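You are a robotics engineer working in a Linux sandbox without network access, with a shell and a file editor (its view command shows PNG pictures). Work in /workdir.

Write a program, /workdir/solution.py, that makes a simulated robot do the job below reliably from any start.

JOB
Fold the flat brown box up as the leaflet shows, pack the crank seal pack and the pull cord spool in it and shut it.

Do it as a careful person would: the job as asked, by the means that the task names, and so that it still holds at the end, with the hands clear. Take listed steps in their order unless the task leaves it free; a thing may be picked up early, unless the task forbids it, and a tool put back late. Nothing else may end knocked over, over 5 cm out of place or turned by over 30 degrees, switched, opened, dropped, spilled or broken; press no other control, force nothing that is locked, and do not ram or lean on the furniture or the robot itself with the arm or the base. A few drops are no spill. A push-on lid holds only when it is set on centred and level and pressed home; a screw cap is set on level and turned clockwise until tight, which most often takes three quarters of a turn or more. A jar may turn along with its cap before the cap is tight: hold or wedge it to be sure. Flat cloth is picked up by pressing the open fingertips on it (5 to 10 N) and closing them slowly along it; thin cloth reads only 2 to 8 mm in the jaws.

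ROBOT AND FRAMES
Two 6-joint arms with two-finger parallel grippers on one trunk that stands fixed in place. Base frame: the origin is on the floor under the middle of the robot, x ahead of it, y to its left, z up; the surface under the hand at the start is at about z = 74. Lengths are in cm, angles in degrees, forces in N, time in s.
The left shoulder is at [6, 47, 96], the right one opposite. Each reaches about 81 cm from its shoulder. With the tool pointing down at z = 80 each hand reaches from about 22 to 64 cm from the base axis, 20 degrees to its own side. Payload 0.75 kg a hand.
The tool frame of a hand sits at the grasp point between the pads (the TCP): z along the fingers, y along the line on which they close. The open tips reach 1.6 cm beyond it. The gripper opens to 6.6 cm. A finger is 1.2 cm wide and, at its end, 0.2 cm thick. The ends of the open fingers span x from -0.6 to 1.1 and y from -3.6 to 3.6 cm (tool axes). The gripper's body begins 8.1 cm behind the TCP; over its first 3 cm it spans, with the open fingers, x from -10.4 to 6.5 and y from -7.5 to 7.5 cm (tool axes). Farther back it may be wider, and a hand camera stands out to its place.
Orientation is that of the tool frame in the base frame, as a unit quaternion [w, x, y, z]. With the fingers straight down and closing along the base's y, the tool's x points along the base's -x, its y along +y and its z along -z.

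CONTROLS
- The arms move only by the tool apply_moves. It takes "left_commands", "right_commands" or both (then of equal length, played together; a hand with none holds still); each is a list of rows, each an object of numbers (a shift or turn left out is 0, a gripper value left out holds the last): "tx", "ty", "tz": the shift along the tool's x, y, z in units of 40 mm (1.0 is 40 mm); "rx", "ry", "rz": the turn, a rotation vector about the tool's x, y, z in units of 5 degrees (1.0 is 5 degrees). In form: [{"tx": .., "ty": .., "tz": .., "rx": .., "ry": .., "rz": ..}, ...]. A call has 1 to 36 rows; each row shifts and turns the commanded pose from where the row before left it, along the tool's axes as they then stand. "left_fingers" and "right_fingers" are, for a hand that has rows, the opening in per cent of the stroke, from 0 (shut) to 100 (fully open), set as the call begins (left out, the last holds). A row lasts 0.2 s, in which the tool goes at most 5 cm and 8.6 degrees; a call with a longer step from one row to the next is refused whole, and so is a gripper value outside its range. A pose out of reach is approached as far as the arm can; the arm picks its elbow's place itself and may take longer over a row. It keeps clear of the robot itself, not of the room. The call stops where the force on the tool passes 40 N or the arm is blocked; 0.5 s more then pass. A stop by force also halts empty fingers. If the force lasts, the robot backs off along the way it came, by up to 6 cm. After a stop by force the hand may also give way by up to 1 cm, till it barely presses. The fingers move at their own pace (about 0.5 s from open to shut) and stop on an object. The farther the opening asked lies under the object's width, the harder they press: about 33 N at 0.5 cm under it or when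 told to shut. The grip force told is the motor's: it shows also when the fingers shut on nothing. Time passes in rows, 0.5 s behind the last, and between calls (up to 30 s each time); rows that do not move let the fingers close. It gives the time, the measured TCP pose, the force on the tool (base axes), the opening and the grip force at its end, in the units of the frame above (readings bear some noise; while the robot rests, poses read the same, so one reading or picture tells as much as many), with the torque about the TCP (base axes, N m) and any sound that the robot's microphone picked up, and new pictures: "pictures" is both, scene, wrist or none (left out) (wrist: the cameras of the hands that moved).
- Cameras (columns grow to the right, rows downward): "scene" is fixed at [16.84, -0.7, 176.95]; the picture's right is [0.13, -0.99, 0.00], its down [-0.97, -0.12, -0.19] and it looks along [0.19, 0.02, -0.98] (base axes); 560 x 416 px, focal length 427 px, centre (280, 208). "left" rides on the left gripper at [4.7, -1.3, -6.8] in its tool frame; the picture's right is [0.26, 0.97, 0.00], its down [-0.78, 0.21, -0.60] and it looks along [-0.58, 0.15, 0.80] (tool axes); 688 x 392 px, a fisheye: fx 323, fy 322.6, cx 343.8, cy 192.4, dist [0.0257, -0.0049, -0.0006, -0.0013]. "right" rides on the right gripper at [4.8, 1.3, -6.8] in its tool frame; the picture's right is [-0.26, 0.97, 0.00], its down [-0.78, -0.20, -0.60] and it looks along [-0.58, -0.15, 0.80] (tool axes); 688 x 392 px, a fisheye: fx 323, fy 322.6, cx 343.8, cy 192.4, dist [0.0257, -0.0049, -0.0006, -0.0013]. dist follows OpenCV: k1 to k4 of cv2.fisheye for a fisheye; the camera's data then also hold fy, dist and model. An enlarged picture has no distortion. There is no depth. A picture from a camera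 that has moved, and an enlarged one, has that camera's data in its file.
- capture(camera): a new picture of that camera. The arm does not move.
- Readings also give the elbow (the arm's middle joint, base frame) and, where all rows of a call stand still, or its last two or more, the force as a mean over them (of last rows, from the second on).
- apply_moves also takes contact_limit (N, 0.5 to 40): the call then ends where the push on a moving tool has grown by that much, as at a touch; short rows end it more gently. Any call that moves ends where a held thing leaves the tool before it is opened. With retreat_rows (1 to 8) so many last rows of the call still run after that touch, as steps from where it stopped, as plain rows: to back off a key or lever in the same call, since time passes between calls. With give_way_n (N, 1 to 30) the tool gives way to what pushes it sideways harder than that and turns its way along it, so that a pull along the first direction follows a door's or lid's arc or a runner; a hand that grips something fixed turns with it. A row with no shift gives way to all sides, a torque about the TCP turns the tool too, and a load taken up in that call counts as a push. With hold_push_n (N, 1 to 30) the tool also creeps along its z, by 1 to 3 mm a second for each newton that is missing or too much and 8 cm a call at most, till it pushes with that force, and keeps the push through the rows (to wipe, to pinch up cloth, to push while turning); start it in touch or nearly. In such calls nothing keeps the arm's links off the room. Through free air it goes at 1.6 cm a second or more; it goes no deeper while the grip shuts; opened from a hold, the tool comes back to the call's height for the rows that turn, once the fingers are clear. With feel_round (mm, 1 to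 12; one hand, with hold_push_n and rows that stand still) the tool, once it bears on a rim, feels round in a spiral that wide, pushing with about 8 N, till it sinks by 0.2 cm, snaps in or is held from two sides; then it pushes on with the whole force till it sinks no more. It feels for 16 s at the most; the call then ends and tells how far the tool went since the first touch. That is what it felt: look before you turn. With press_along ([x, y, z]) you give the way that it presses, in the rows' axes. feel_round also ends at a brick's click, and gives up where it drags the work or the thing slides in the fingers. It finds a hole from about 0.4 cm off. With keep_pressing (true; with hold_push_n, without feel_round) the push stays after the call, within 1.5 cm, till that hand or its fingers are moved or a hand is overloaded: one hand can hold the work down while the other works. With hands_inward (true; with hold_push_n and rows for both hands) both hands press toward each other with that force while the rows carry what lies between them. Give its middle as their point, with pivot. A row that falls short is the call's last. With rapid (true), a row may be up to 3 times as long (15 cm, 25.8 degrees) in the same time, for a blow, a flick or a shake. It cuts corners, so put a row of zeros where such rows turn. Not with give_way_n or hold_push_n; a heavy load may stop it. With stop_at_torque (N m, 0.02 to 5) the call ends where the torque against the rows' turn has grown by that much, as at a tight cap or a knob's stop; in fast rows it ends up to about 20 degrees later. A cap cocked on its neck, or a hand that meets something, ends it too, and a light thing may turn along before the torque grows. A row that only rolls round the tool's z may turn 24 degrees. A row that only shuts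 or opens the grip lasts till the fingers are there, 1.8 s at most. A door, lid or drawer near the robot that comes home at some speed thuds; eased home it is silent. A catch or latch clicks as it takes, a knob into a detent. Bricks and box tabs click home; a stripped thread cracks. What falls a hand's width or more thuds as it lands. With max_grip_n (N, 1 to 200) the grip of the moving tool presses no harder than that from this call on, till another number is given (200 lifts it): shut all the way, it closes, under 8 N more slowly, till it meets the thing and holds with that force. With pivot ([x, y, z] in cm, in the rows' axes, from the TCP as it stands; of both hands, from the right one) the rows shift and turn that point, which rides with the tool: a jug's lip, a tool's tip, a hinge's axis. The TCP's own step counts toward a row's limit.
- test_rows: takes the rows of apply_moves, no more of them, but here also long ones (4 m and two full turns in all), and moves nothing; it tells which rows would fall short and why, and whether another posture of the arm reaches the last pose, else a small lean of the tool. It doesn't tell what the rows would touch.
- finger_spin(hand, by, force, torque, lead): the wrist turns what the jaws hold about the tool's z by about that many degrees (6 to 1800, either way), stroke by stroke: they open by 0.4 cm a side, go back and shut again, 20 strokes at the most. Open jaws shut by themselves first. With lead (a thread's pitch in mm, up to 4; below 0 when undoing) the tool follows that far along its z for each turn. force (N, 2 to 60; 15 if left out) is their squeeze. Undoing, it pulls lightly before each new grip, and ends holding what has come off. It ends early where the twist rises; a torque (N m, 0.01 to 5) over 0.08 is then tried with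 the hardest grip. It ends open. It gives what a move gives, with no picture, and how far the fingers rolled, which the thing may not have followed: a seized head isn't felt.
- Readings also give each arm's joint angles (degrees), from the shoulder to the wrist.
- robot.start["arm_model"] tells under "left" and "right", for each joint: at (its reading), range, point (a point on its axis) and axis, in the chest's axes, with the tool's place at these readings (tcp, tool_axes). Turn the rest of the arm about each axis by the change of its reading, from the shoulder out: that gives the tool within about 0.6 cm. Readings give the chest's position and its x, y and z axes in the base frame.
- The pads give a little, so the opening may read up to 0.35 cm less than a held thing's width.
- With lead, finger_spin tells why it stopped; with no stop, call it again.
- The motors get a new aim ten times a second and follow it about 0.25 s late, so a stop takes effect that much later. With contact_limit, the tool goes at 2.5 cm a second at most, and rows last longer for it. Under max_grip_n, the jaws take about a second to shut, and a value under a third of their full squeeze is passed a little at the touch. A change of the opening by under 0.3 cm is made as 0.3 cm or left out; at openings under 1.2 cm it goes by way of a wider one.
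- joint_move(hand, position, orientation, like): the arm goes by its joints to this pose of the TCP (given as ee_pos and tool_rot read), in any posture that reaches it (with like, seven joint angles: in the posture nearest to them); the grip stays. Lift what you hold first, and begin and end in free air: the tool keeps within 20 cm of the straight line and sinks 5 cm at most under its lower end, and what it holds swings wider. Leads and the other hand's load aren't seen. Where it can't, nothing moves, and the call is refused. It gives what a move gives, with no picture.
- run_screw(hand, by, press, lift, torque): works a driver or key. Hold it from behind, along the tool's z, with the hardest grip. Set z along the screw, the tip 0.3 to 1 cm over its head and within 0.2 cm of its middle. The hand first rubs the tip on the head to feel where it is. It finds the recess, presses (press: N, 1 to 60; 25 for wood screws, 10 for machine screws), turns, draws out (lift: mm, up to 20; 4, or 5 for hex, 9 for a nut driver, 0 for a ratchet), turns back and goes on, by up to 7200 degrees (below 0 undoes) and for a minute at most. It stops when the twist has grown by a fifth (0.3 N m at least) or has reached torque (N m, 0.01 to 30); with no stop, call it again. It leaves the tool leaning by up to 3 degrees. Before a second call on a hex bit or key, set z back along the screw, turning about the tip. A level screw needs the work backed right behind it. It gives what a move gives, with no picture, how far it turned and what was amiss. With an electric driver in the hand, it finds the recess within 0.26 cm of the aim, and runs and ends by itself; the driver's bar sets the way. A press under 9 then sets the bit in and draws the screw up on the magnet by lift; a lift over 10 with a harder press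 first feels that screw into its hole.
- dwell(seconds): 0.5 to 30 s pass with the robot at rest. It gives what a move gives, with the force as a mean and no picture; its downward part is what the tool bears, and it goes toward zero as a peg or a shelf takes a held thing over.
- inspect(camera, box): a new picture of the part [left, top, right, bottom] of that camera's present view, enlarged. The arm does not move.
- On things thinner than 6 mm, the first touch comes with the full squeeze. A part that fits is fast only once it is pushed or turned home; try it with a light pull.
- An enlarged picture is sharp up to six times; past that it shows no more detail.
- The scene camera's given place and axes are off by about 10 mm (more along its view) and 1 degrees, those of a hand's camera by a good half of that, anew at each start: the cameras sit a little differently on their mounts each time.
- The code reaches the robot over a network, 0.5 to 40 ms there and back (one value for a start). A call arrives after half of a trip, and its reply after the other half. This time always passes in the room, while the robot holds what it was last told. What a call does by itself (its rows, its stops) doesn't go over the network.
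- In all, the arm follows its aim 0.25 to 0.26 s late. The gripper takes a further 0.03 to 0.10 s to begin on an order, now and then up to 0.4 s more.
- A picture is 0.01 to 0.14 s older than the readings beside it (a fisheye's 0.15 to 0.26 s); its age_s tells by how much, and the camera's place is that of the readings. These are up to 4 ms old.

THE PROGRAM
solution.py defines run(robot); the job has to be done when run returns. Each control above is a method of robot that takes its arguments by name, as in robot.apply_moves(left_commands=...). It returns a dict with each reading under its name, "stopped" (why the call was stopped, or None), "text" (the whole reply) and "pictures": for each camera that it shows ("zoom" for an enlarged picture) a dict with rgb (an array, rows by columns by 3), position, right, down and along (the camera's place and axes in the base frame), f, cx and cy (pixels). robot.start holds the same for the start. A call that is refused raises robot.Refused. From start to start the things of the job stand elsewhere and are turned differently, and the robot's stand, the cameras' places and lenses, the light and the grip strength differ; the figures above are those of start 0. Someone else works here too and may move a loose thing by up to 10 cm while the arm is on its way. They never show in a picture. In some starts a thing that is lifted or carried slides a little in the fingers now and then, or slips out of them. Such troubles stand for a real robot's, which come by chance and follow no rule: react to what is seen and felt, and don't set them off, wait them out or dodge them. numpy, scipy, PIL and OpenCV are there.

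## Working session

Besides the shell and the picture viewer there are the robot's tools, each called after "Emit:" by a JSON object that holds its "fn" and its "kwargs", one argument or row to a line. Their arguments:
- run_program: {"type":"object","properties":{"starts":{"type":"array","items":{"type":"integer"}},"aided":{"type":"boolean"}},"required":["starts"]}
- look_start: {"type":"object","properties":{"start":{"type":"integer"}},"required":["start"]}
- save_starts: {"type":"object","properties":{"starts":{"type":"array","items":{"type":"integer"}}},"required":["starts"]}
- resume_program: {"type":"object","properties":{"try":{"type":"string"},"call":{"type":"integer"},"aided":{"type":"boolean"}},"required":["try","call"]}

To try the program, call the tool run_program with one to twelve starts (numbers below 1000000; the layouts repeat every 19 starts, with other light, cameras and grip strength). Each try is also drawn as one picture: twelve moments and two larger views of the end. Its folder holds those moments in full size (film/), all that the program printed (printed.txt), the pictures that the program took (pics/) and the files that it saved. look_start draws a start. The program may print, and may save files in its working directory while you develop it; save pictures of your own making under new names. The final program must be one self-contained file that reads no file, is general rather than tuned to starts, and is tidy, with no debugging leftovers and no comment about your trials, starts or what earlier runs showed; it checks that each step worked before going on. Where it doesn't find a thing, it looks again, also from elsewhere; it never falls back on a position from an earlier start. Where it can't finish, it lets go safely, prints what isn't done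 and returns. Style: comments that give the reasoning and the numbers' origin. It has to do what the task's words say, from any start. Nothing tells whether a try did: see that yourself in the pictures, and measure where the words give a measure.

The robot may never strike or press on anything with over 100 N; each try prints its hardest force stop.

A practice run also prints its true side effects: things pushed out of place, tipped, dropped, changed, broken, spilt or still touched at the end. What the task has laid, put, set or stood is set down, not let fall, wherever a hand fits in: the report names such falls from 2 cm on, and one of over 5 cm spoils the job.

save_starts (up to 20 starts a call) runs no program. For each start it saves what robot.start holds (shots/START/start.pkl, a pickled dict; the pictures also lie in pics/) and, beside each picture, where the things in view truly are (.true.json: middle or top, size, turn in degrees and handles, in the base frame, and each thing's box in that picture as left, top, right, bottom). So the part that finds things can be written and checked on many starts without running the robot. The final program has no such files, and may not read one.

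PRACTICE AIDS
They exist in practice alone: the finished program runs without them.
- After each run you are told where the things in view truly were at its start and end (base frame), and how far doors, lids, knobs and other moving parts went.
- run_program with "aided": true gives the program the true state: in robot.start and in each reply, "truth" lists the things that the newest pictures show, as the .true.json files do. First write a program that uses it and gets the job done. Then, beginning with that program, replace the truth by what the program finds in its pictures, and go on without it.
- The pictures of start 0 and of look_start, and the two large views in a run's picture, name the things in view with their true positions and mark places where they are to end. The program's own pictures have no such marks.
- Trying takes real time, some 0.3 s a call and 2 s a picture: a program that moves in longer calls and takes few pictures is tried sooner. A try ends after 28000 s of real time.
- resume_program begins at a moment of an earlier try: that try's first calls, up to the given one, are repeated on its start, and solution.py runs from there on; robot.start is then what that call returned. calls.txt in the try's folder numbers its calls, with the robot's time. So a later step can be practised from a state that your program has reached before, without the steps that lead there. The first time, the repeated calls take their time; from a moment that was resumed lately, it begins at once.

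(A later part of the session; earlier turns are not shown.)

Emit:
{"fn": "run_program", "kwargs": {
  "starts": [17],
  "aided": true
}}

```text
start 17: the program ran to its end; ended at 0 s after 10 calls; force stops 0; side effects: none; picture: runs/003_start17/film.png
truly, at the start (base frame, cm): flat brown box middle [37.0, 15.9, 74.1], turned 20.0 degrees; crank seal pack middle [30.3, -18.8, 74.9], turned 41.0 degrees; flat brown box inside top [36.9, 16.0, 74.3], turned 20.0 degrees; pull cord spool middle [44.1, -12.3, 75.0], turned -17.0 degrees; flat brown box back wall middle [33.3, 25.8, 74.1], turned to -0.0 degrees (shut 90.0, open 0.0); flat brown box right side middle [47.8, 19.9, 74.1], turned to -0.0 degrees (shut 90.0, open 0.0); flat brown box right back ear middle [44.2, 29.5, 74.1], turned to 0.0 degrees (shut 90.0, open 0.0); flat brown box front wall middle [40.7, 5.9, 74.1], turned to -0.0 degrees (shut 90.0, open 0.0); flat brown box left side middle [26.1, 11.8, 74.1], turned to -0.0 degrees (shut 90.0, open 0.0); flat brown box left back ear middle [22.6, 21.4, 74.1], turned to 0.0 degrees (shut 90.0, open 0.0); flat brown box lid middle [29.8, 35.2, 74.1], turned to 0.0 degrees (shut 90.0, open 0.0); flat brown box right front ear middle [51.4, 10.3, 74.1], turned to -0.0 degrees (shut 90.0, open 0.0); flat brown box right lid wing middle [39.4, 39.1, 74.1], turned to 0.0 degrees (shut 90.0, open 0.0); flat brown box wall top middle [41.8, 2.9, 74.1], turned to -0.0 degrees (shut 90.0, open 0.0); flat brown box left front ear middle [29.7, 2.2, 74.1], turned to -0.0 degrees (shut 90.0, open 0.0); flat brown box left lid wing middle [19.9, 31.9, 74.1], turned to 0.0 degrees (shut 90.0, open 0.0)
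truly, at the end (base frame, cm): flat brown box middle [37.0, 15.9, 74.1], turned 20.0 degrees; crank seal pack middle [30.3, -18.8, 74.9], turned 41.0 degrees; flat brown box inside top [36.9, 16.0, 74.3], turned 20.0 degrees; pull cord spool middle [44.1, -12.3, 75.0], turned -17.0 degrees; flat brown box back wall middle [33.3, 25.8, 74.1], turned to -0.0 degrees (shut 90.0, open 0.0); flat brown box right side middle [47.8, 19.9, 74.1], turned to -0.0 degrees (shut 90.0, open 0.0); flat brown box right back ear middle [44.2, 29.5, 74.1], turned to 0.0 degrees (shut 90.0, open 0.0); flat brown box front wall middle [40.7, 5.9, 74.1], turned to -0.0 degrees (shut 90.0, open 0.0); flat brown box left side middle [26.1, 11.8, 74.1], turned to -0.0 degrees (shut 90.0, open 0.0); flat brown box left back ear middle [22.6, 21.4, 74.1], turned to 0.0 degrees (shut 90.0, open 0.0); flat brown box lid middle [29.8, 35.2, 74.1], turned to 0.0 degrees (shut 90.0, open 0.0); flat brown box right front ear middle [51.4, 10.3, 74.1], turned to -0.0 degrees (shut 90.0, open 0.0); flat brown box right lid wing middle [39.4, 39.1, 74.1], turned to 0.0 degrees (shut 90.0, open 0.0); flat brown box wall top middle [41.8, 2.9, 74.1], turned to -0.0 degrees (shut 90.0, open 0.0); flat brown box left front ear middle [29.7, 2.2, 74.1], turned to -0.0 degrees (shut 90.0, open 0.0); flat brown box left lid wing middle [19.9, 31.9, 74.1], turned to 0.0 degrees (shut 90.0, open 0.0)
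truly, parts that move: flat brown box back wall turns from 90 (shut) to 0 (open) degrees: -0 at the start, -0 to -0 on the way, -0 at the end; flat brown box right side turns from 90 (shut) to 0 (open) degrees: -0 at the start, -0 to -0 on the way, -0 at the end; flat brown box right back ear turns from 90 (shut) to 0 (open) degrees: 0 at the start, 0 to 0 on the way, 0 at the end; flat brown box front wall turns from 90 (shut) to 0 (open) degrees: -0 at the start, -0 to -0 on the way, -0 at the end; flat brown box left side turns from 90 (shut) to 0 (open) degrees: -0 at the start, -0 to -0 on the way, -0 at the end; flat brown box left back ear turns from 90 (shut) to 0 (open) degrees: 0 at the start, 0 to 0 on the way, 0 at the end; flat brown box lid turns from 90 (shut) to 0 (open) degrees: 0 at the start, 0 to 0 on the way, 0 at the end; flat brown box right front ear turns from 90 (shut) to 0 (open) degrees: -0 at the start, -0 to -0 on the way, -0 at the end
d spool', 'centre': [44.1, -12.3, 75.0], 'size': [5.2, 5.2, 2.0], 'yaw': -17.0, 'tilt': 0, 'foot_top_z': [74.0, 76.0]}
{'name': 'flat brown box back wall', 'centre': [33.3, 25.8, 74.1], 'moves': 'turns', 'axis': [0.94, 0.35, 0.0], 'pivot': [34.3, 23.0, 74.1], 'now': -0.0, 'shut_open': [90.0, 0.0]}
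{'name': 'flat brown box right side', 'centre': [47.8, 19.9, 74.1], 'moves': 'turns', 'axis': [0.35, -0.94, 0.0], 'pivot': [45.1, 18.9, 74.1], 'now': -0.0, 'shut_open': [90.0, 0.0]}
{'name': 'flat brown box right back ear', 'centre': [44.2, 29.5, 74.1], 'handles': [[43.0, 31.5, 74.1]], 'moves': 'turns', 'axis': [0.94, 0.35, 0.0], 'pivot': [45.3, 26.8, 74.1], 'now': 0.0, 'shut_open': [90.0, 0.0]}
{'name': 'flat brown box front wall', 'centre': [40.7, 5.9, 74.1], 'moves': 'turns', 'axis': [-0.94, -0.35, 0.0], 'pivot': [39.6, 8.7, 74.1], 'now': -0.0, 'shut_open': [90.0, 0.0]}
{'name': 'flat brown box left side', 'centre': [26.1, 11.8, 74.1], 'moves': 'turns', 'axis': [-0.35, 0.94, 0.0], 'pivot': [28.9, 12.8, 74.1], 'now': -0.0, 'shut_open': [90.0, 0.0]}
{'name': 'flat brown box left back ear', 'centre': [22.6, 21.4, 74.1], 'handles': [[22.8, 24.0, 74.1]], 'moves': 'turns', 'axis': [0.94, 0.35, 0.0], 'pivot': [23.5, 18.7, 74.1], 'now': 0.0, 'shut_open': [90.0, 0.0]}
{'name': 'flat brown box lid', 'centre': [29.8, 35.2, 74.1], 'moves': 'turns', 'axis': [0.94, 0.35, 0.0], 'pivot': [32.3, 28.5, 74.1], 'now': 0.0, 'shut_open': [90.0, 0.0]}
{'name': 'flat brown box right front ear', 'centre': [51.4, 10.3, 74.1], 'handles': [[51.8, 8.0, 74.1]], 'moves': 'turns', 'axis': [-0.94, -0.35, 0.0], 'pivot': [50.4, 13.1, 74.1], 'now': -0.0, 'shut_open': [90.0, 0.0]}
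{'name': 'flat brown box right lid wing', 'centre': [39.4, 39.1, 74.1], 'handles': [[40.8, 41.2, 74.1]], 'moves': 'turns', 'axis': [0.35, -0.94, 0.0], 'pivot': [37.5, 38.1, 74.1], 'now': 0.0, 'shut_open': [90.0, 0.0]}
{'name': 'flat brown box wall top', 'centre': [41.8, 2.9, 74.1], 'moves': 'turns', 'axis': [-0.94, -0.35, 0.0], 'pivot': [41.7, 3.2, 74.1], 'now': -0.0, 'shut_open': [90.0, 0.0]}
{'name': 'flat brown box left front ear', 'centre': [29.7, 2.2, 74.1], 'handles': [[31.6, 0.5, 74.1]], 'moves': 'turns', 'axis': [-0.94, -0.35, 0.0], 'pivot': [28.6, 4.9, 74.1], 'now': -0.0, 'shut_open': [90.0, 0.0]}
{'name': 'flat brown box left lid wing', 'centre': [19.9, 31.9, 74.1], 'handles': [[17.5, 32.5, 74.1]], 'moves': 'turns', 'axis': [-0.35, 0.94, 0.0], 'pivot': [22.1, 32.3, 74.1], 'now': 0.0, 'shut_open': [90.0, 0.0]}
```

```bash
cd /workdir; python3 -c "
from PIL import Image
import glob
fs=sorted(glob.glob('runs/003_start17/pics/*zoom*.png'))
W=Image.new('RGB',(560*4,416*3))
for j,f in enumerate(fs): W.paste(Image.open(f),(560*(j%4),416*(j//4)))
W.save('pics/z.png')
"
```

```text
(no output)
```

View /workdir/pics/z.png

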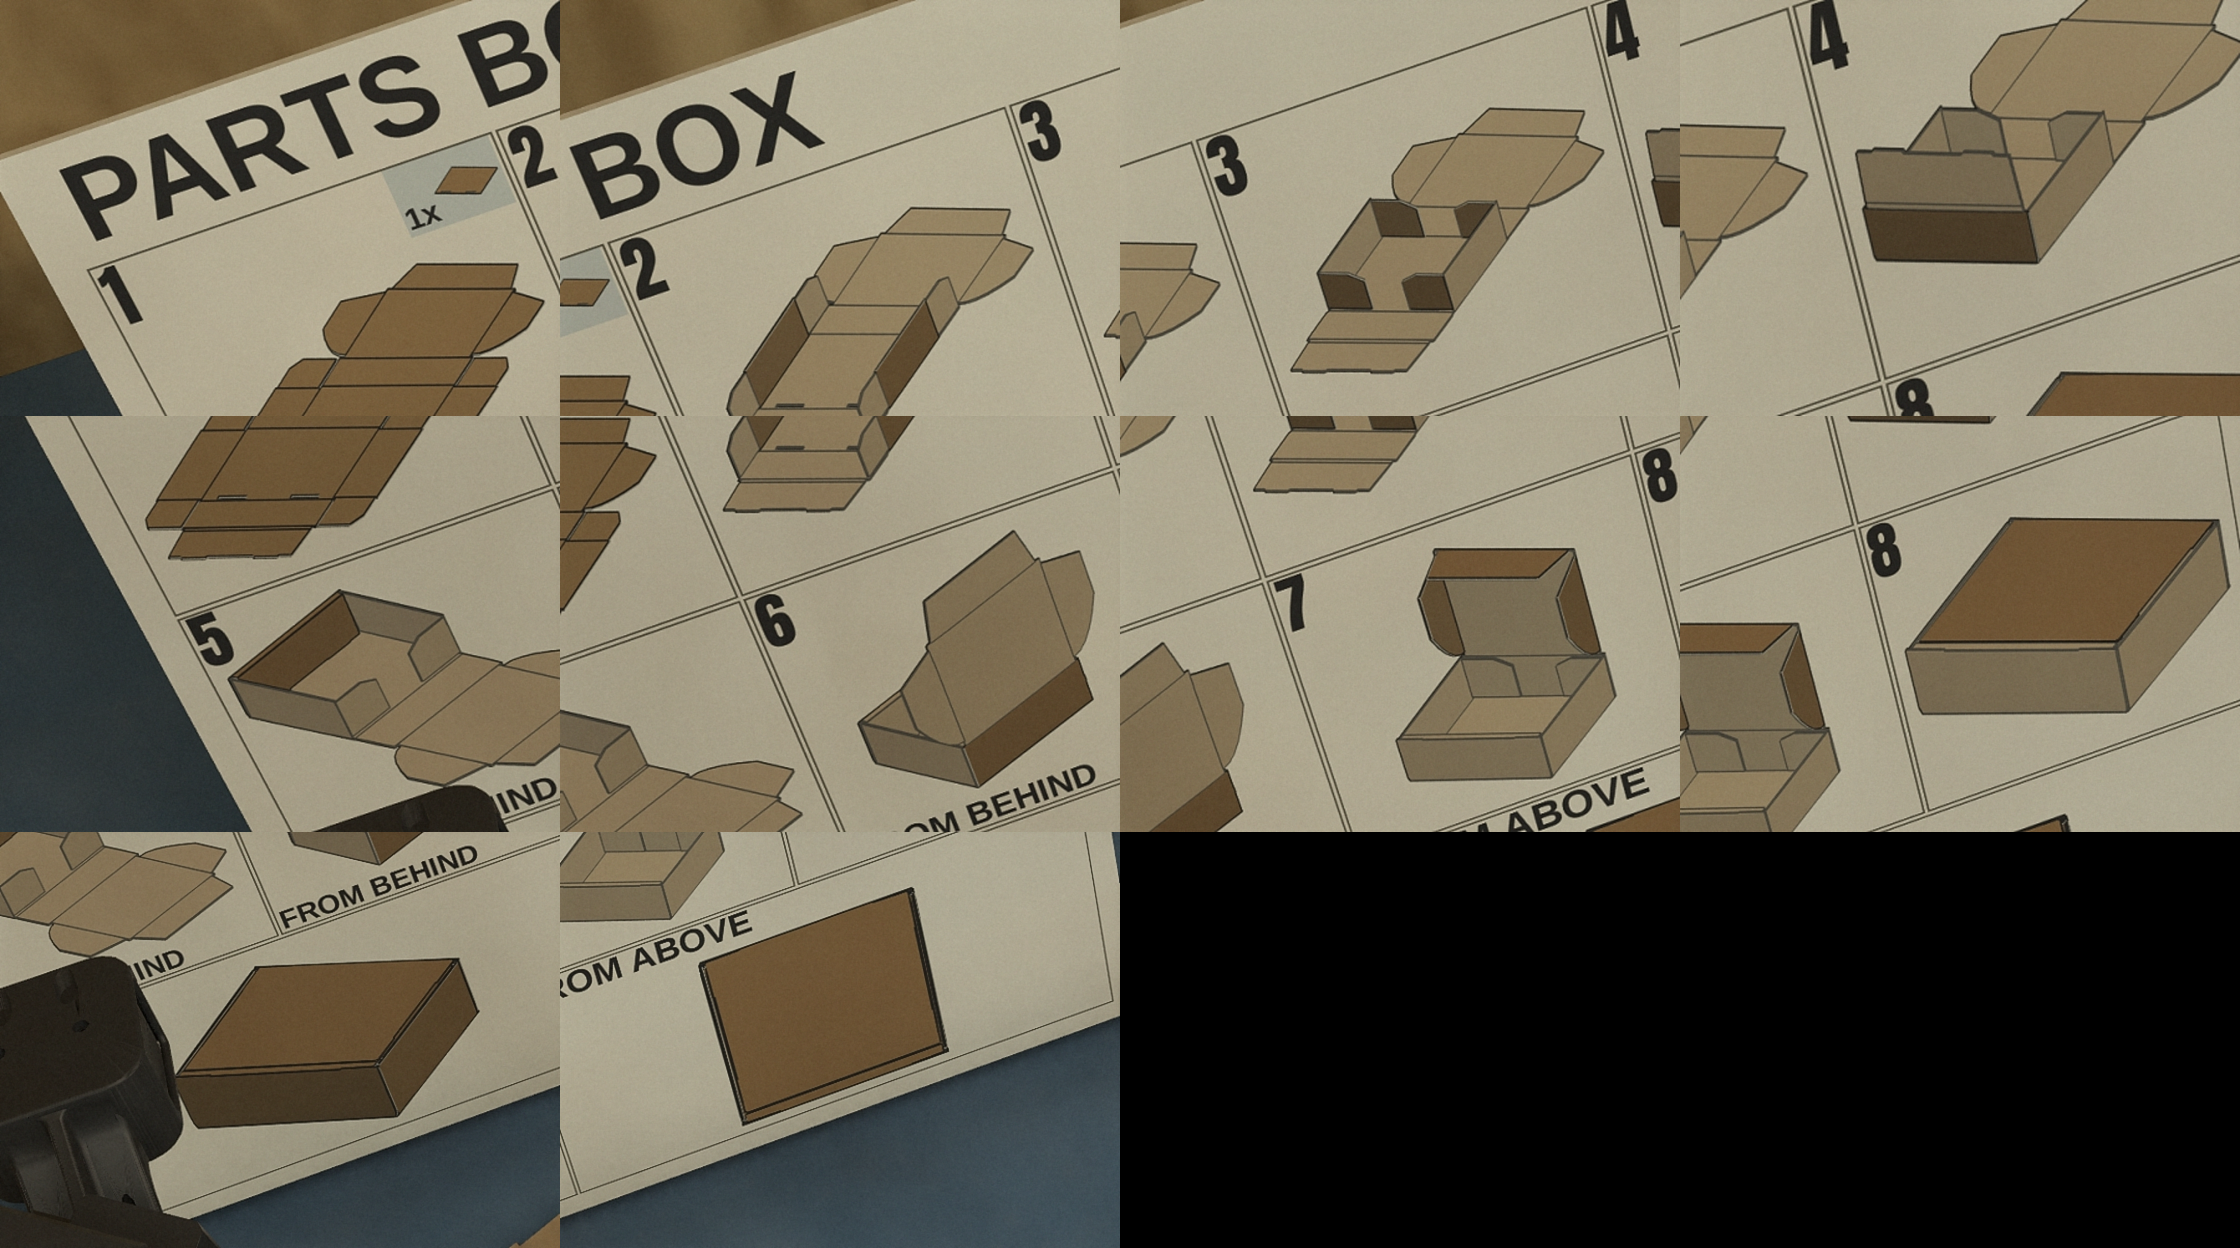

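View /workdir/runs/003_start17/film.png

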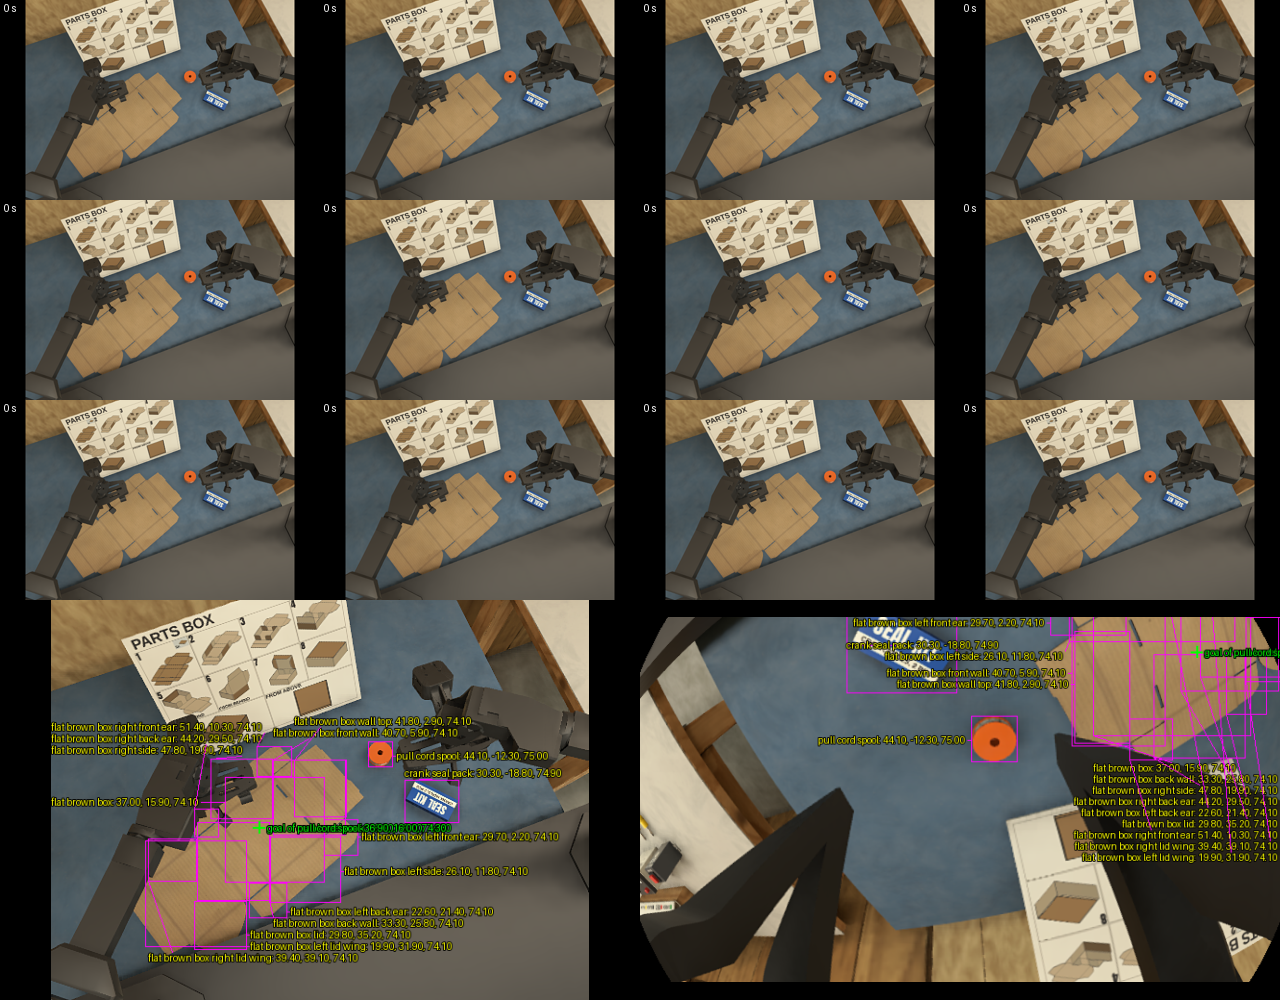

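```bash
cd /workdir; python3 -c "
import pkgutil;print([m.name for m in pkgutil.iter_modules() if 'site-packages' in str(m.module_finder)])"; which gcc g++ cc clang; cat > geo.py <<'E'
import json,pickle,numpy as np
np.set_printoptions(precision=2,suppress=True)
acc={}
for i in range(19):
    T={}
    for c in ['scene','left','right']:
        for t in json.load(open(f'shots/{i}/pics/000_{c}.true.json'))['things']:
            T[t['name']]=t
    b=T['flat brown box']; c=np.array(b['centre'])
    # refine yaw from pivots
    a=np.radians(b['yaw'])
    if 'flat brown box lid' in T and 'flat brown box inner wall' in T:
        d=np.array(T['flat brown box lid']['centre'])-T['flat brown box inner wall']['centre']; a=np.arctan2(-d[0],d[1])
    R=np.array([[np.cos(a),-np.sin(a),0],[np.sin(a),np.cos(a),0],[0,0,1]])
    for n,t in T.items():
        if 'pivot' in t:
            for k in ['centre','pivot']: acc.setdefault((n,k),[]).append(R.T@(np.array(t[k])-c))
            acc.setdefault((n,'axis'),[]).append(R.T@np.array(t['axis']))
            if 'handles' in t: acc.setdefault((n,'h'),[]).append(R.T@(np.array(t['handles'][0])-c))
    if 'leaflet' in T: print(i,{k:v for k,v in T['leaflet'].items() if k not in('name','box')})
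for k in sorted(acc): print(k[0][15:],k[1],np.mean(acc[k],0),np.std(acc[k],0).max().round(2),len(acc[k]))
E
python3 geo.py
```

```text
['OpenGL', 'PIL', 'absl', 'etils', 'fsspec', 'glfw', 'importlib_resources', 'mujoco', 'numpy', 'scipy', 'typing_extensions', 'zipp']
8 {'centre': [68.4, 24.4, 87.3], 'size': [42.0, 19.3, 26.5], 'yaw': -102.0, 'tilt': 0, 'foot_top_z': [74.0, 100.5]}
14 {'centre': [62.8, 30.6, 87.3], 'size': [42.0, 19.3, 26.5], 'yaw': -77.0, 'tilt': 0, 'foot_top_z': [74.0, 100.5]}
18 {'centre': [64.2, 6.3, 87.3], 'size': [42.0, 19.3, 26.5], 'yaw': -93.0, 'tilt': 0, 'foot_top_z': [74.0, 100.5]}
back wall axis [1. 0. 0.] 0.0 19
back wall centre [-0.01 10.57  0.  ] 0.05 19
back wall pivot [-0.02  7.64  0.  ] 0.05 19
front wall axis [-1. -0.  0.] 0.0 19
front wall centre [  0.01 -10.59   0.  ] 0.05 19
front wall pivot [ 0.   -7.67  0.  ] 0.05 19
inner wall axis [-1. -0.  0.] 0.0 16
inner wall centre [  0.01 -17.03   0.  ] 0.05 16
inner wall h [ -0.01 -19.08   0.  ] 0.05 16
inner wall pivot [  0.   -14.15   0.  ] 0.05 16
left back ear axis [1. 0. 0.] 0.0 19
left back ear centre [-11.56  10.24   0.  ] 0.06 19
left back ear h [-10.42  12.51   0.  ] 0.06 19
left back ear pivot [-11.63   7.3    0.  ] 0.06 19
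left front ear axis [-1. -0.  0.] 0.0 16
left front ear centre [-11.55 -10.28   0.  ] 0.07 16
left front ear h [-10.41 -12.53   0.  ] 0.06 16
left front ear pivot [-11.62  -7.34   0.  ] 0.05 16
left lid wing axis [-0.  1.  0.] 0.0 15
left lid wing centre [-10.43  20.95   0.  ] 0.07 15
left lid wing h [-12.41  22.36   0.  ] 0.09 15
left lid wing pivot [-8.23 20.61  0.  ] 0.07 15
left side axis [-0.  1.  0.] 0.0 18
left side centre [-11.56  -0.03   0.  ] 0.06 18
left side pivot [-8.65 -0.03  0.  ] 0.06 18
lid axis [1. 0. 0.] 0.0 18
lid centre [-0.   20.62  0.  ] 0.06 18
lid pivot [-0.01 13.44  0.  ] 0.07 18
lid flap axis [1. 0. 0.] 0.0 2
lid flap centre [-0.11 30.2   0.  ] 0.08 2
lid flap h [-0.14 31.96  0.  ] 0.09 2
lid flap pivot [-0.11 27.75  0.  ] 0.09 2
right back ear axis [1. 0. 0.] 0.0 18
right back ear centre [11.55 10.26  0.  ] 0.05 18
right back ear h [11.12 12.53  0.  ] 0.06 18
right back ear pivot [11.63  7.32  0.  ] 0.05 18
right front ear axis [-1. -0.  0.] 0.0 17
right front ear centre [ 11.56 -10.26   0.  ] 0.05 17
right front ear h [ 11.13 -12.53   0.  ] 0.05 17
right front ear pivot [11.62 -7.31  0.  ] 0.05 17
right lid wing axis [ 0. -1.  0.] 0.0 9
right lid wing centre [10.36 21.    0.  ] 0.1 9
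right lid wing h [12.36 22.42  0.  ] 0.07 9
right lid wing pivot [ 8.19 20.66  0.  ] 0.08 9
right side axis [ 0. -1.  0.] 0.0 19
right side centre [11.56  0.01  0.  ] 0.05 19
right side pivot [ 8.66 -0.01  0.  ] 0.04 19
wall top axis [-1. -0.  0.] 0.0 18
wall top centre [ -0.   -13.81   0.  ] 0.05 18
wall top pivot [ -0.01 -13.47   0.  ] 0.05 18which: no gcc in (/usr/local/sbin:/usr/local/bin:/usr/sbin:/usr/bin:/sbin:/bin)
which: no g++ in (/usr/local/sbin:/usr/local/bin:/usr/sbin:/usr/bin:/sbin:/bin)
which: no cc in (/usr/local/sbin:/usr/local/bin:/usr/sbin:/usr/bin:/sbin:/bin)
which: no clang in (/usr/local/sbin:/usr/local/bin:/usr/sbin:/usr/bin:/sbin:/bin)
```

```bash
mkdir -p /workdir/dev && cd /workdir/dev
cat > lib0.py <<'E'
import numpy as np, json, pickle, time
from scipy.spatial.transform import Rotation as Rot
np.set_printoptions(precision=2,suppress=True,linewidth=200)
def q2R(q): return Rot.from_quat([q[1],q[2],q[3],q[0]]).as_matrix()
def R2q(R):
    x,y,z,w=Rot.from_matrix(R).as_quat(); return [w,x,y,z]
def rv(v): return Rot.from_rotvec(np.radians(v)).as_matrix()
def logR(R): return np.degrees(Rot.from_matrix(R).as_rotvec())
DOWN=np.diag([-1.,1,-1])
LOG=[]
def log(*a):
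    with open('log.txt','a') as f: print(*a,file=f)
class Bot:
    def __init__(s,robot):
        s.r=robot; s.last=robot.start; s.cmd={}
        for h in('left','right'): s.cmd[h]=s.meas(h)
        s.hist=[]
    def meas(s,h): return np.array(s.last[h+'_ee_pos'],float),q2R(s.last[h+'_tool_rot'])
    def rows(s,h,path,n=None,v=2.5,w=6):
        p,R=s.cmd[h]; out=[]
        for (p1,R1) in path:
            p1=np.array(p1,float); d=logR(R.T@R1)
            k=n or max(1,int(np.ceil(max(np.linalg.norm(p1-p)/v,np.linalg.norm(d)/w))))
            p0,R0=p,R
            for i in range(1,k+1):
                pn=p0+(p1-p0)*i/k; Rn=R0@rv(d*i/k)
                t=R.T@(pn-p)/4; r=logR(R.T@Rn)/5
                out.append(dict(tx=t[0],ty=t[1],tz=t[2],rx=r[0],ry=r[1],rz=r[2])); p,R=pn,Rn
        s.cmd[h]=(p,R)
        return [{k:float(x) for k,x in o.items()} for o in out]
    def go(s,left=None,right=None,v=2.5,w=6,hold=0,**kw):
        rows={h:s.rows(h,pa,v=v,w=w) for h,pa in(('left',left),('right',right)) if pa is not None}
        n=max(max(len(x) for x in rows.values())+hold,1)
        for x in rows.values(): x+=[{'tx':0.}]*(n-len(x))
        pic=kw.pop('pictures',None)
        for i in range(0,n,36):
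            k=dict(kw)
            if pic and i+36>=n: k['pictures']=pic
            s.last=s.r.apply_moves(**{h+'_commands':x[i:i+36] for h,x in rows.items()},**k)
            s.hist.append((dict(s.cmd),s.last))
            if s.last['stopped']: log('STOP',s.last['stopped']); break
        for h in rows: s.show(h)
        return s.last
    def show(s,h):
        p,R=s.meas(h); c,Rc=s.cmd[h]
        log(h[0],'t%.1f'%s.last['time_s'],'cmd',c,'err',p-c,'rot',logR(R@Rc.T),'F',s.last[h+'_contact_force'],'op',s.last[h+'_opening'])
E
cat > ../solution.py <<'E'
import sys,os
sys.path.insert(0,'/workdir/dev')
from lib0 import *
def run(robot):
    log(os.getcwd())
    b=Bot(robot)
    for i in range(3): b.go(left=[],right=[],hold=1)
    log(b.last['text'])
    b.go(left=[([32,8,98],DOWN)],right=[([35,-30,100],DOWN)],pictures='both')
    for i in range(2): b.go(left=[],right=[],hold=1)
    for p in ([32,12,98],[32,8,98],[28,8,98],[28,8,90],[28,8,98],[24,8,98],[24,12,94]):
        b.go(left=[(p,DOWN)],pictures='wrist')
    b.go(left=[([32,12,82],DOWN)],left_fingers=0,pictures='both')
    for z in np.arange(78,72.4,-.5):
        b.go(left=[([32,12,z],DOWN)])
    robot.inspect(camera='scene',box=[300,200,380,270])
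    for x in np.arange(32,35.1,.5):
        b.go(left=[([x,12,73.5],DOWN)])
    b.go(left=[([35,12,85],DOWN)],pictures='both')
    log(b.last['text'])
    pickle.dump(b.hist,open('hist.pkl','wb'))
E
```

```text
(no output)
```

Emit:
{"fn": "run_program", "kwargs": {
  "starts": [1],
  "aided": true
}}

```text
start 1: the program ran to its end; ended at 31 s after 35 calls; force stops 1, the hardest at 40 N; side effects: none; picture: runs/004_start1/film.png
truly, at the start (base frame, cm): flat brown box middle [32.0, 11.5, 74.1], turned 2.0 degrees; crank seal pack middle [30.2, -30.9, 74.9], turned -1.0 degrees; flat brown box inside top [32.0, 11.6, 74.3], turned 2.0 degrees; pull cord spool middle [34.4, -18.1, 75.0], turned -73.0 degrees; flat brown box front wall middle [32.4, 0.9, 74.1], turned to -0.0 degrees (shut 90.0, open 0.0); flat brown box wall top middle [32.4, -2.3, 74.1], turned to -0.0 degrees (shut 90.0, open 0.0); flat brown box left front ear middle [20.8, 0.9, 74.1], turned to -0.0 degrees (shut 90.0, open 0.0); flat brown box left side middle [20.5, 11.1, 74.1], turned to -0.0 degrees (shut 90.0, open 0.0); flat brown box inner wall middle [32.5, -5.5, 74.1], turned to -0.0 degrees (shut 90.0, open 0.0); flat brown box right front ear middle [43.9, 1.5, 74.1], turned to -0.0 degrees (shut 90.0, open 0.0); flat brown box right side middle [43.6, 11.8, 74.1], turned to -0.0 degrees (shut 90.0, open 0.0); flat brown box back wall middle [31.7, 22.0, 74.1], turned to -0.0 degrees (shut 90.0, open 0.0); flat brown box left back ear middle [20.2, 21.4, 74.1], turned to 0.0 degrees (shut 90.0, open 0.0); flat brown box right back ear middle [43.3, 22.1, 74.1], turned to 0.0 degrees (shut 90.0, open 0.0); flat brown box lid middle [31.4, 32.1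, 74.1], turned to 0.0 degrees (shut 90.0, open 0.0); flat brown box left lid wing middle [21.0, 32.1, 74.1], turned to 0.0 degrees (shut 90.0, open 0.0)
truly, at the end (base frame, cm): flat brown box middle [32.4, 11.0, 74.1], turned 2.0 degrees; crank seal pack middle [30.2, -30.9, 74.9], turned -1.0 degrees; flat brown box inside top [32.4, 11.2, 74.3], turned 2.0 degrees; pull cord spool middle [34.4, -18.1, 75.0], turned -73.0 degrees; flat brown box right side middle [44.0, 11.3, 74.2], turned to 0.1 degrees (shut 90.0, open 0.0); flat brown box back wall middle [32.1, 21.6, 74.1], turned to 0.0 degrees (shut 90.0, open 0.0); flat brown box front wall middle [32.7, 0.4, 74.2], turned to 0.0 degrees (shut 90.0, open 0.0); flat brown box right back ear middle [43.7, 21.6, 74.2], turned to 0.1 degrees (shut 90.0, open 0.0); flat brown box right front ear middle [44.2, 1.0, 74.2], turned to -0.0 degrees (shut 90.0, open 0.0); flat brown box left side middle [20.8, 10.7, 74.2], turned to 0.1 degrees (shut 90.0, open 0.0); flat brown box wall top middle [32.8, -2.8, 74.2], turned to -0.0 degrees (shut 90.0, open 0.0); flat brown box left back ear middle [20.6, 20.9, 74.2], turned to 0.1 degrees (shut 90.0, open 0.0); flat brown box inner wall middle [32.9, -6.0, 74.2], turned to -0.0 degrees (shut 90.0, open 0.0); flat brown box left front ear middle [21.1, 0.4, 74.2], turned to 0.0 degrees (shut 90.0, open 0.0); flat brown box lid middle [31.9, 31.6, 74.1], turned to -0.0 degrees (shut 90.0, open 0.0); flat brown box right lid wing middle [42.2, 32.2, 74.2], turned to 0.0 degrees (shut 90.0, open 0.0)
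truly, parts that move: flat brown box front wall turns from 90 (shut) to 0 (open) degrees: -0 at the start, -0 to -0 on the way, 0 at the end; flat brown box wall top turns from 90 (shut) to 0 (open) degrees: -0 at the start, -0 to -0 on the way, -0 at the end; flat brown box left front ear turns from 90 (shut) to 0 (open) degrees: -0 at the start, -0 to -0 on the way, 0 at the end; flat brown box left side turns from 90 (shut) to 0 (open) degrees: -0 at the start, -0 to 0.1 on the way, 0.1 at the end; flat brown box inner wall turns from 90 (shut) to 0 (open) degrees: -0 at the start, -0 to -0 on the way, -0 at the end; flat brown box right front ear turns from 90 (shut) to 0 (open) degrees: -0 at the start, -0 to -0 on the way, -0 at the end; flat brown box right side turns from 90 (shut) to 0 (open) degrees: -0 at the start, -0 to 0.1 on the way, 0.1 at the end; flat brown box back wall turns from 90 (shut) to 0 (open) degrees: -0 at the start, -0 to 0.1 on the way, 0 at the end
```

```bash
cd /workdir/runs/004_start1; cat log.txt; ls pics | grep png | tr '\n' ' '
```

```text
/workdir/runs/004_start1
l t0.8 cmd [ 28.49   5.68 106.93] err [ 0.03 -0.05 -0.01] rot [-0.11 -0.11 -0.  ] F [3.5, -4.2, 4.3] op 6.59
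r t0.8 cmd [ 34.65 -23.41 107.25] err [ 0.    0.   -0.01] rot [0. 0. 0.] F [1.8, 1.0, 1.7] op 6.59
l t1.5 cmd [ 28.49   5.68 106.93] err [ 0.03 -0.04 -0.02] rot [-0.11 -0.11 -0.  ] F [2.7, -5.2, 3.2] op 6.59
r t1.5 cmd [ 34.65 -23.41 107.25] err [ 0.    0.   -0.01] rot [0. 0. 0.] F [0.4, 0.4, -0.1] op 6.59
l t2.2 cmd [ 28.49   5.68 106.93] err [ 0.03 -0.04 -0.03] rot [-0.11 -0.11 -0.  ] F [2.3, -4.7, 3.5] op 6.59
r t2.2 cmd [ 34.65 -23.41 107.25] err [ 0.    0.   -0.01] rot [0. 0. 0.] F [0.2, 0.1, 0.8] op 6.59
time_s: 2.2
left_ee_pos: [28.52, 5.64, 106.9]
left_tool_rot: [-0.003, 0.0, 1.0, 0.005]
left_contact_force: [2.3, -4.7, 3.5]
left_mean force: [2.56, -4.76, 3.37]
left_wrist_torque: [0.16, 0.04, 0.0]
left_opening: 6.59
left_finger_force: 0.0
left_joint angles: [61.4, 24.8, 0.0, 53.5, 0.0, 102.5, 61.4]
left_elbow: [14.59, 31.21, 120.7]
right_ee_pos: [34.65, -23.41, 107.24]
right_tool_rot: [-0.004, 0.0, 1.0, -0.002]
right_contact_force: [0.2, 0.1, 0.8]
right_mean force: [0.54, 0.18, 0.34]
right_wrist_torque: [-0.02, 0.13, -0.01]
right_opening: 6.59
right_finger_force: 0.1
right_joint angles: [39.4, 2.7, 0.0, 84.3, 0.1, 93.5, 39.4]
right_elbow: [11.69, -42.29, 125.7]
left joints allow a turn about the tool's z of: [230.0, -110.0]
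right joints allow a turn about the tool's z of: [130.0, -210.0]
chest position: [-0.0, 0.01, 96.01]
chest axes: [[1.0, 0.0, 0.0], [0.0, 1.0, 0.0], [0.0, 0.0, 1.0]]
l t3.6 cmd [32.  8. 98.] err [ 0.04 -0.15 -0.65] rot [ 1.03  0.69 -0.23] F [4.7, -8.9, 1.9] op 6.59
r t3.6 cmd [ 35. -30. 100.] err [ 0.08  0.26 -0.16] rot [-0.34  0.8   0.23] F [5.9, 3.2, 0.8] op 6.59
l t4.4 cmd [32.  8. 98.] err [ 0.07 -0.11 -0.77] rot [ 0.92  0.69 -0.11] F [5.1, -7.9, 1.1] op 6.59
r t4.4 cmd [ 35. -30. 100.] err [ 0.08  0.19 -0.23] rot [-0.46  0.69  0.23] F [5.4, 2.3, 1.5] op 6.59
l t5.1 cmd [32.  8. 98.] err [ 0.07 -0.1  -0.77] rot [ 0.92  0.69 -0.11] F [4.0, -8.9, 1.0] op 6.59
r t5.1 cmd [ 35. -30. 100.] err [ 0.07  0.19 -0.23] rot [-0.46  0.69  0.23] F [5.3, 2.9, 1.2] op 6.59
l t6.0 cmd [32. 12. 98.] err [ 0.15 -0.16 -0.7 ] rot [ 0.8   0.8  -0.23] F [5.1, -7.6, 2.4] op 6.59
l t7.0 cmd [32.  8. 98.] err [0.06 0.36 0.4 ] rot [-0.46 -0.11 -0.11] F [-4.6, 7.7, -3.4] op 6.59
l t7.9 cmd [28.  8. 98.] err [ 0.28 -0.15 -0.81] rot [ 1.03  0.69 -0.11] F [3.8, -7.6, 0.8] op 6.59
l t9.3 cmd [28.  8. 90.] err [ 0.21 -0.21  0.95] rot [-0.92 -0.46 -0.23] F [0.8, -2.9, 2.1] op 6.59
l t10.6 cmd [28.  8. 98.] err [ 0.11 -0.02 -1.29] rot [ 1.26  0.92 -0.23] F [-1.0, 0.8, -4.2] op 6.59
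l t11.6 cmd [24.  8. 98.] err [ 0.11 -0.05 -0.59] rot [ 1.03  0.46 -0.11] F [3.8, -8.1, 1.4] op 6.59
l t12.7 cmd [24. 12. 94.] err [ 0.04 -0.25 -0.5 ] rot [ 0.8   0.46 -0.11] F [3.5, -7.0, 0.4] op 6.59
l t14.5 cmd [32. 12. 82.] err [-0.27  0.27  0.51] rot [-0.11  0.   -0.34] F [-4.2, 5.2, 1.3] op 0.0
l t15.4 cmd [32. 12. 78.] err [ 0.07 -0.22  0.77] rot [-0.46 -0.23 -0.23] F [-0.7, 0.7, 1.4] op 0.0
l t16.2 cmd [32.  12.  77.5] err [ 0.14 -0.3   0.83] rot [-0.69 -0.46 -0.23] F [-0.1, 0.3, 3.1] op 0.0
l t16.9 cmd [32. 12. 77.] err [ 0.14 -0.29  0.86] rot [-0.69 -0.23 -0.23] F [-0.2, 0.2, 3.3] op 0.0
l t17.6 cmd [32.  12.  76.5] err [ 0.14 -0.32  0.79] rot [-0.69 -0.34 -0.23] F [-0.4, 0.4, 1.9] op 0.0
l t18.4 cmd [32. 12. 76.] err [ 0.13 -0.33  0.81] rot [-0.57 -0.23 -0.23] F [-0.5, 0.6, 2.6] op 0.0
l t19.1 cmd [32.  12.  75.5] err [ 0.14 -0.28  0.75] rot [-0.57 -0.23 -0.23] F [-0.8, 1.7, 2.7] op 0.0
l t19.8 cmd [32. 12. 75.] err [ 0.16 -0.35  1.01] rot [-0.69 -0.46 -0.23] F [-2.2, 3.0, 8.5] op 0.0
l t20.6 cmd [32.  12.  74.5] err [ 0.23 -0.42  1.51] rot [-1.03 -0.57 -0.34] F [-4.6, 6.8, 19.7] op 0.0
l t21.3 cmd [32. 12. 74.] err [ 0.32 -0.54  2.  ] rot [-1.26 -0.8  -0.46] F [-6.7, 9.0, 25.9] op 0.0
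l t22.0 cmd [32.  12.  73.5] err [ 0.42 -0.67  2.5 ] rot [-1.6  -1.15 -0.46] F [-7.9, 12.2, 31.1] op 0.0
STOP stopped in row 1 (left hand): the force on the tool passed its limit at 40 N (the readings are from after the stop); the commanded pose is now the measured one
l t23.1 cmd [32. 12. 73.] err [ 0.55 -0.94  3.06] rot [-2.29 -1.49 -0.46] F [-0.7, 0.8, -0.8] op 0.0
l t23.9 cmd [32.  12.  72.5] err [ 0.55 -0.95  3.55] rot [-2.29 -1.49 -0.46] F [-1.4, 0.9, 2.5] op 0.0
l t24.6 cmd [32.  12.  73.5] err [ 0.47 -0.78  2.55] rot [-1.95 -1.15 -0.46] F [0.1, -1.4, -2.1] op 0.0
l t25.4 cmd [32.5 12.  73.5] err [ 0.08 -0.65  2.58] rot [-1.6  -1.03 -0.34] F [-3.2, 4.1, -0.3] op 0.0
l t26.1 cmd [33.  12.  73.5] err [ 0.17 -0.7   2.89] rot [-1.95 -1.15 -0.57] F [-4.0, 3.1, -0.5] op 0.0
l t26.8 cmd [33.5 12.  73.5] err [ 0.33 -0.77  3.23] rot [-2.18 -1.49 -0.57] F [-4.2, 5.6, 0.4] op 0.0
l t27.6 cmd [34.  12.  73.5] err [ 0.33 -0.82  3.43] rot [-2.41 -1.72 -0.57] F [-5.1, 5.9, 1.6] op 0.0
l t28.3 cmd [34.5 12.  73.5] err [ 0.3  -0.82  3.4 ] rot [-2.29 -1.6  -0.57] F [-5.3, 5.7, 1.5] op 0.0
l t29.0 cmd [35.  12.  73.5] err [ 0.28 -0.81  3.46] rot [-2.41 -1.6  -0.57] F [-5.5, 6.1, 2.8] op 0.0
l t30.6 cmd [35. 12. 85.] err [ 0.02 -0.09  1.64] rot [-0.8  -0.23 -0.46] F [-1.5, 1.8, -4.0] op 0.0
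time_s: 30.6
left_ee_pos: [35.02, 11.91, 86.64]
left_tool_rot: [0.002, 0.004, 1.0, -0.007]
left_contact_force: [-1.5, 1.8, -4.0]
left_wrist_torque: [-0.15, -0.12, -0.02]
left_opening: 0.0
left_finger_force: 0.0
left_joint angles: [50.3, 26.2, 0.0, 91.0, 0.4, 62.1, 49.5]
left_elbow: [17.9, 32.7, 120.29]
right_ee_pos: [35.0, -29.92, 99.8]
right_tool_rot: [-0.005, -0.001, 1.0, -0.002]
right_contact_force: [0.5, 0.8, 1.7]
right_wrist_torque: [-0.09, 0.07, 0.01]
right_opening: 6.59
right_finger_force: 0.0
right_joint angles: [30.4, -2.6, 0.0, 105.1, 0.1, 78.2, 30.2]
right_elbow: [9.9, -44.71, 126.18]
left joints allow a turn about the tool's z of: [220.0, -120.0]
chest position: [-0.0, 0.01, 96.01]
chest axes: [[1.0, 0.0, 0.0], [0.0, 1.0, 0.0], [0.0, 0.0, 1.0]]
stops so far: 1, the hardest at 40 N
000_left.png 000_right.png 000_scene.png 004_left.png 004_right.png 004_scene.png 007_left.png 008_left.png 009_left.png 010_left.png 012_left.png 013_left.png 014_left.png 015_left.png 015_scene.png 029_zoom.png 038_left.png 038_scene.png 
```

```bash
cd /workdir/dev; cat > kin0.py <<'E'
from lib0 import *
J=[0,1,3,4,5,6]
class Kin:
    def __init__(s,m,chest=(0,0,96)):
        s.at=np.array(m['at'])[J]; s.P=np.array(m['point'])[J]+chest; s.A=np.array(m['axis'])[J]; s.A/=np.linalg.norm(s.A,axis=1)[:,None]
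        s.tcp=np.array(m['tcp'])+chest; s.R0=Rot.from_matrix(np.array(m['tool_axes']).T).as_matrix(); s.rng=np.array(m['range'])[J]
    def fk(s,q,jac=False):
        R=np.eye(3);t=np.zeros(3);Ps=[];As=[]
        for i in range(6):
            Ps.append(R@s.P[i]+t);As.append(R@s.A[i])
            Ri=rv(s.A[i]*(q[i]-s.at[i])); t=R@(s.P[i]-Ri@s.P[i])+t; R=R@Ri
        p=R@s.tcp+t
        if not jac: return p,R@s.R0
        As=np.array(As);Ps=np.array(Ps)
        return p,R@s.R0,np.vstack([np.radians(np.cross(As,p-Ps)).T,As.T]),Ps
    def ik(s,p,R,q):
        q=np.array(q,float)
        for i in range(50):
            p1,R1,Jm,_=s.fk(q,True); e=np.r_[p-p1,logR(R@R1.T)]
            if np.abs(e).max()<1e-4: break
            d=np.linalg.solve(Jm.T@Jm+1e-5*np.eye(6),Jm.T@e); q+=d*min(1,20/np.abs(d).max())
        return q
E
python3 -c "
from kin0 import *
st=pickle.load(open('../shots/1/start.pkl','rb'))
k=Kin(st['arm_model']['left'])
H=pickle.load(open('../runs/004_start1/hist.pkl','rb'))
qp=None
for c,r in H[2:24]:
    q=np.array(r['left_joint angles'])[J]; p,R=k.fk(q)
    qc=k.ik(*c['left'],q); qm=k.ik(np.array(r['left_ee_pos']),q2R(r['left_tool_rot']),q)
    print(p-r['left_ee_pos'],'dq',np.round(qc-(qc if qp is None else qp),1),'e',qm-qc); qp=qc
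print(k.fk(np.zeros(6),True))
"; cd ..; python3 -c "
from PIL import Image
fs=['004_left','009_left','012_left','014_left','015_left','029_zoom']
W=Image.new('RGB',(688*2,400*3))
for j,f in enumerate(fs): W.paste(Image.open('runs/004_start1/pics/'+f+'.png'),(688*(j%2),400*(j//2)))
W.save('pics/z.png')
"
```

```text
[ 0.03  0.02 -0.06] dq [0. 0. 0. 0. 0. 0.] e [ 0.01 -0.03  0.1  -0.05 -0.23  0.  ]
[ 0.04 -0.   -0.03] dq [ -5.1  -2.1  20.4  -0.1 -19.2  -5.1] e [ 0.06  1.38 -0.93 -0.    0.79 -0.17]
[ 0.   -0.03  0.07] dq [-0.  0. -0.  0.  0. -0.] e [-0.02  1.31 -0.58  0.06  0.42 -0.14]
[-0.02 -0.01  0.02] dq [ 0. -0.  0.  0. -0.  0.] e [-0.03  1.29 -0.55  0.06  0.41 -0.15]
[-0.04  0.04 -0.02] dq [-2.9 -6.6 10.  -0.  -3.4 -2.9] e [-0.11  1.43 -0.76  0.16  0.45 -0.36]
[0.01 0.03 0.  ] dq [  2.9   6.6 -10.    0.    3.4   2.9] e [-0.38 -0.97  0.75  0.16 -0.23 -0.51]
[-0.03  0.02 -0.01] dq [ 4.3 -4.3  6.6  0.  -2.3  4.3] e [-0.25  1.65 -0.94  0.09  0.53 -0.38]
[-0.    0.01 -0.01] dq [ -0.    4.2   9.4   0.  -13.6  -0. ] e [-0.13 -0.79 -0.67  0.06  0.44 -0.38]
[0.01 0.03 0.01] dq [ 0.  -4.2 -9.4 -0.  13.6  0. ] e [-0.19  1.64  0.01  0.17 -0.1  -0.44]
[ 0.01 -0.04  0.04] dq [ 4.7 -3.5  5.3  0.  -1.7  4.6] e [-0.1   1.15 -0.52 -0.02  0.51 -0.21]
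[-0.03  0.01 -0.06] dq [-2.4 -4.5 14.4  0.  -9.9 -2.4] e [ 0.09  1.32 -0.84  0.04  0.44 -0.04]
[-0.02  0.03 -0.02] dq [ -9.4  17.7  -2.    0.  -15.7  -9.4] e [ 0.04 -1.18  0.91  0.08  0.18 -0.35]
[ 0.01  0.04 -0.03] dq [ 0.   4.7  1.   0.  -5.7 -0. ] e [ 0.06 -0.89 -0.23  0.12  0.62 -0.25]
[-0.01  0.04 -0.04] dq [ 0.   0.6  0.1  0.  -0.7 -0. ] e [ 0.07 -0.99 -0.2   0.06  0.36 -0.2 ]
[ 0.01  0.01 -0.03] dq [ 0.   0.6  0.   0.  -0.7 -0. ] e [-0.02 -0.98 -0.28  0.31  0.58 -0.46]
[0.02 0.03 0.01] dq [ 0.   0.6  0.   0.  -0.7 -0. ] e [ 0.04 -0.91 -0.25  0.19  0.4  -0.31]
[ 0.02  0.06 -0.05] dq [ 0.   0.7  0.   0.  -0.7 -0. ] e [ 0.05 -0.87 -0.39  0.22  0.66 -0.33]
[ 0.01  0.   -0.02] dq [ 0.   0.7 -0.   0.  -0.7 -0. ] e [-0.   -0.85 -0.27  0.22  0.52 -0.39]
[ 0.03  0.02 -0.01] dq [-0.   0.7 -0.   0.  -0.6 -0. ] e [ 0.09 -1.22 -0.21  0.06  0.61 -0.19]
[ 0.02  0.   -0.01] dq [-0.   0.7 -0.   0.  -0.6 -0. ] e [ 0.01 -1.92 -0.11  0.23  0.87 -0.49]
[0.02 0.01 0.  ] dq [-0.   0.7 -0.1  0.  -0.6 -0. ] e [ 0.03 -2.54 -0.16  0.16  1.21 -0.54]
[-0.02  0.02  0.01] dq [-0.   0.7 -0.1  0.  -0.6 -0. ] e [ 0.06 -3.23 -0.08  0.06  1.33 -0.44]
(array([ 11.95,  47.  , 175.97]), array([[ 1.,  0., -0.],
       [-0.,  1.,  0.],
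       [ 0., -0.,  1.]]), array([[ 0.  ,  1.4 ,  0.87,  0.  ,  0.35,  0.  ],
       [-0.1 ,  0.  ,  0.  ,  0.  ,  0.  ,  0.  ],
       [ 0.  , -0.1 ,  0.  , -0.  ,  0.  , -0.  ],
       [ 0.  , -0.  , -0.  , -0.  , -0.  , -0.  ],
       [ 0.  ,  1.  ,  1.  , -0.  ,  1.  , -0.  ],
       [-1.  ,  0.  ,  0.  , -1.  , -0.  , -1.  ]]), array([[  6.  ,  47.  ,  91.19],
       [  6.  ,  47.  ,  96.  ],
       [ 11.96,  47.  , 126.  ],
       [ 11.96,  47.  , 145.99],
       [ 11.96,  47.  , 156.  ],
       [ 11.96,  47.  , 166.47]]))
```

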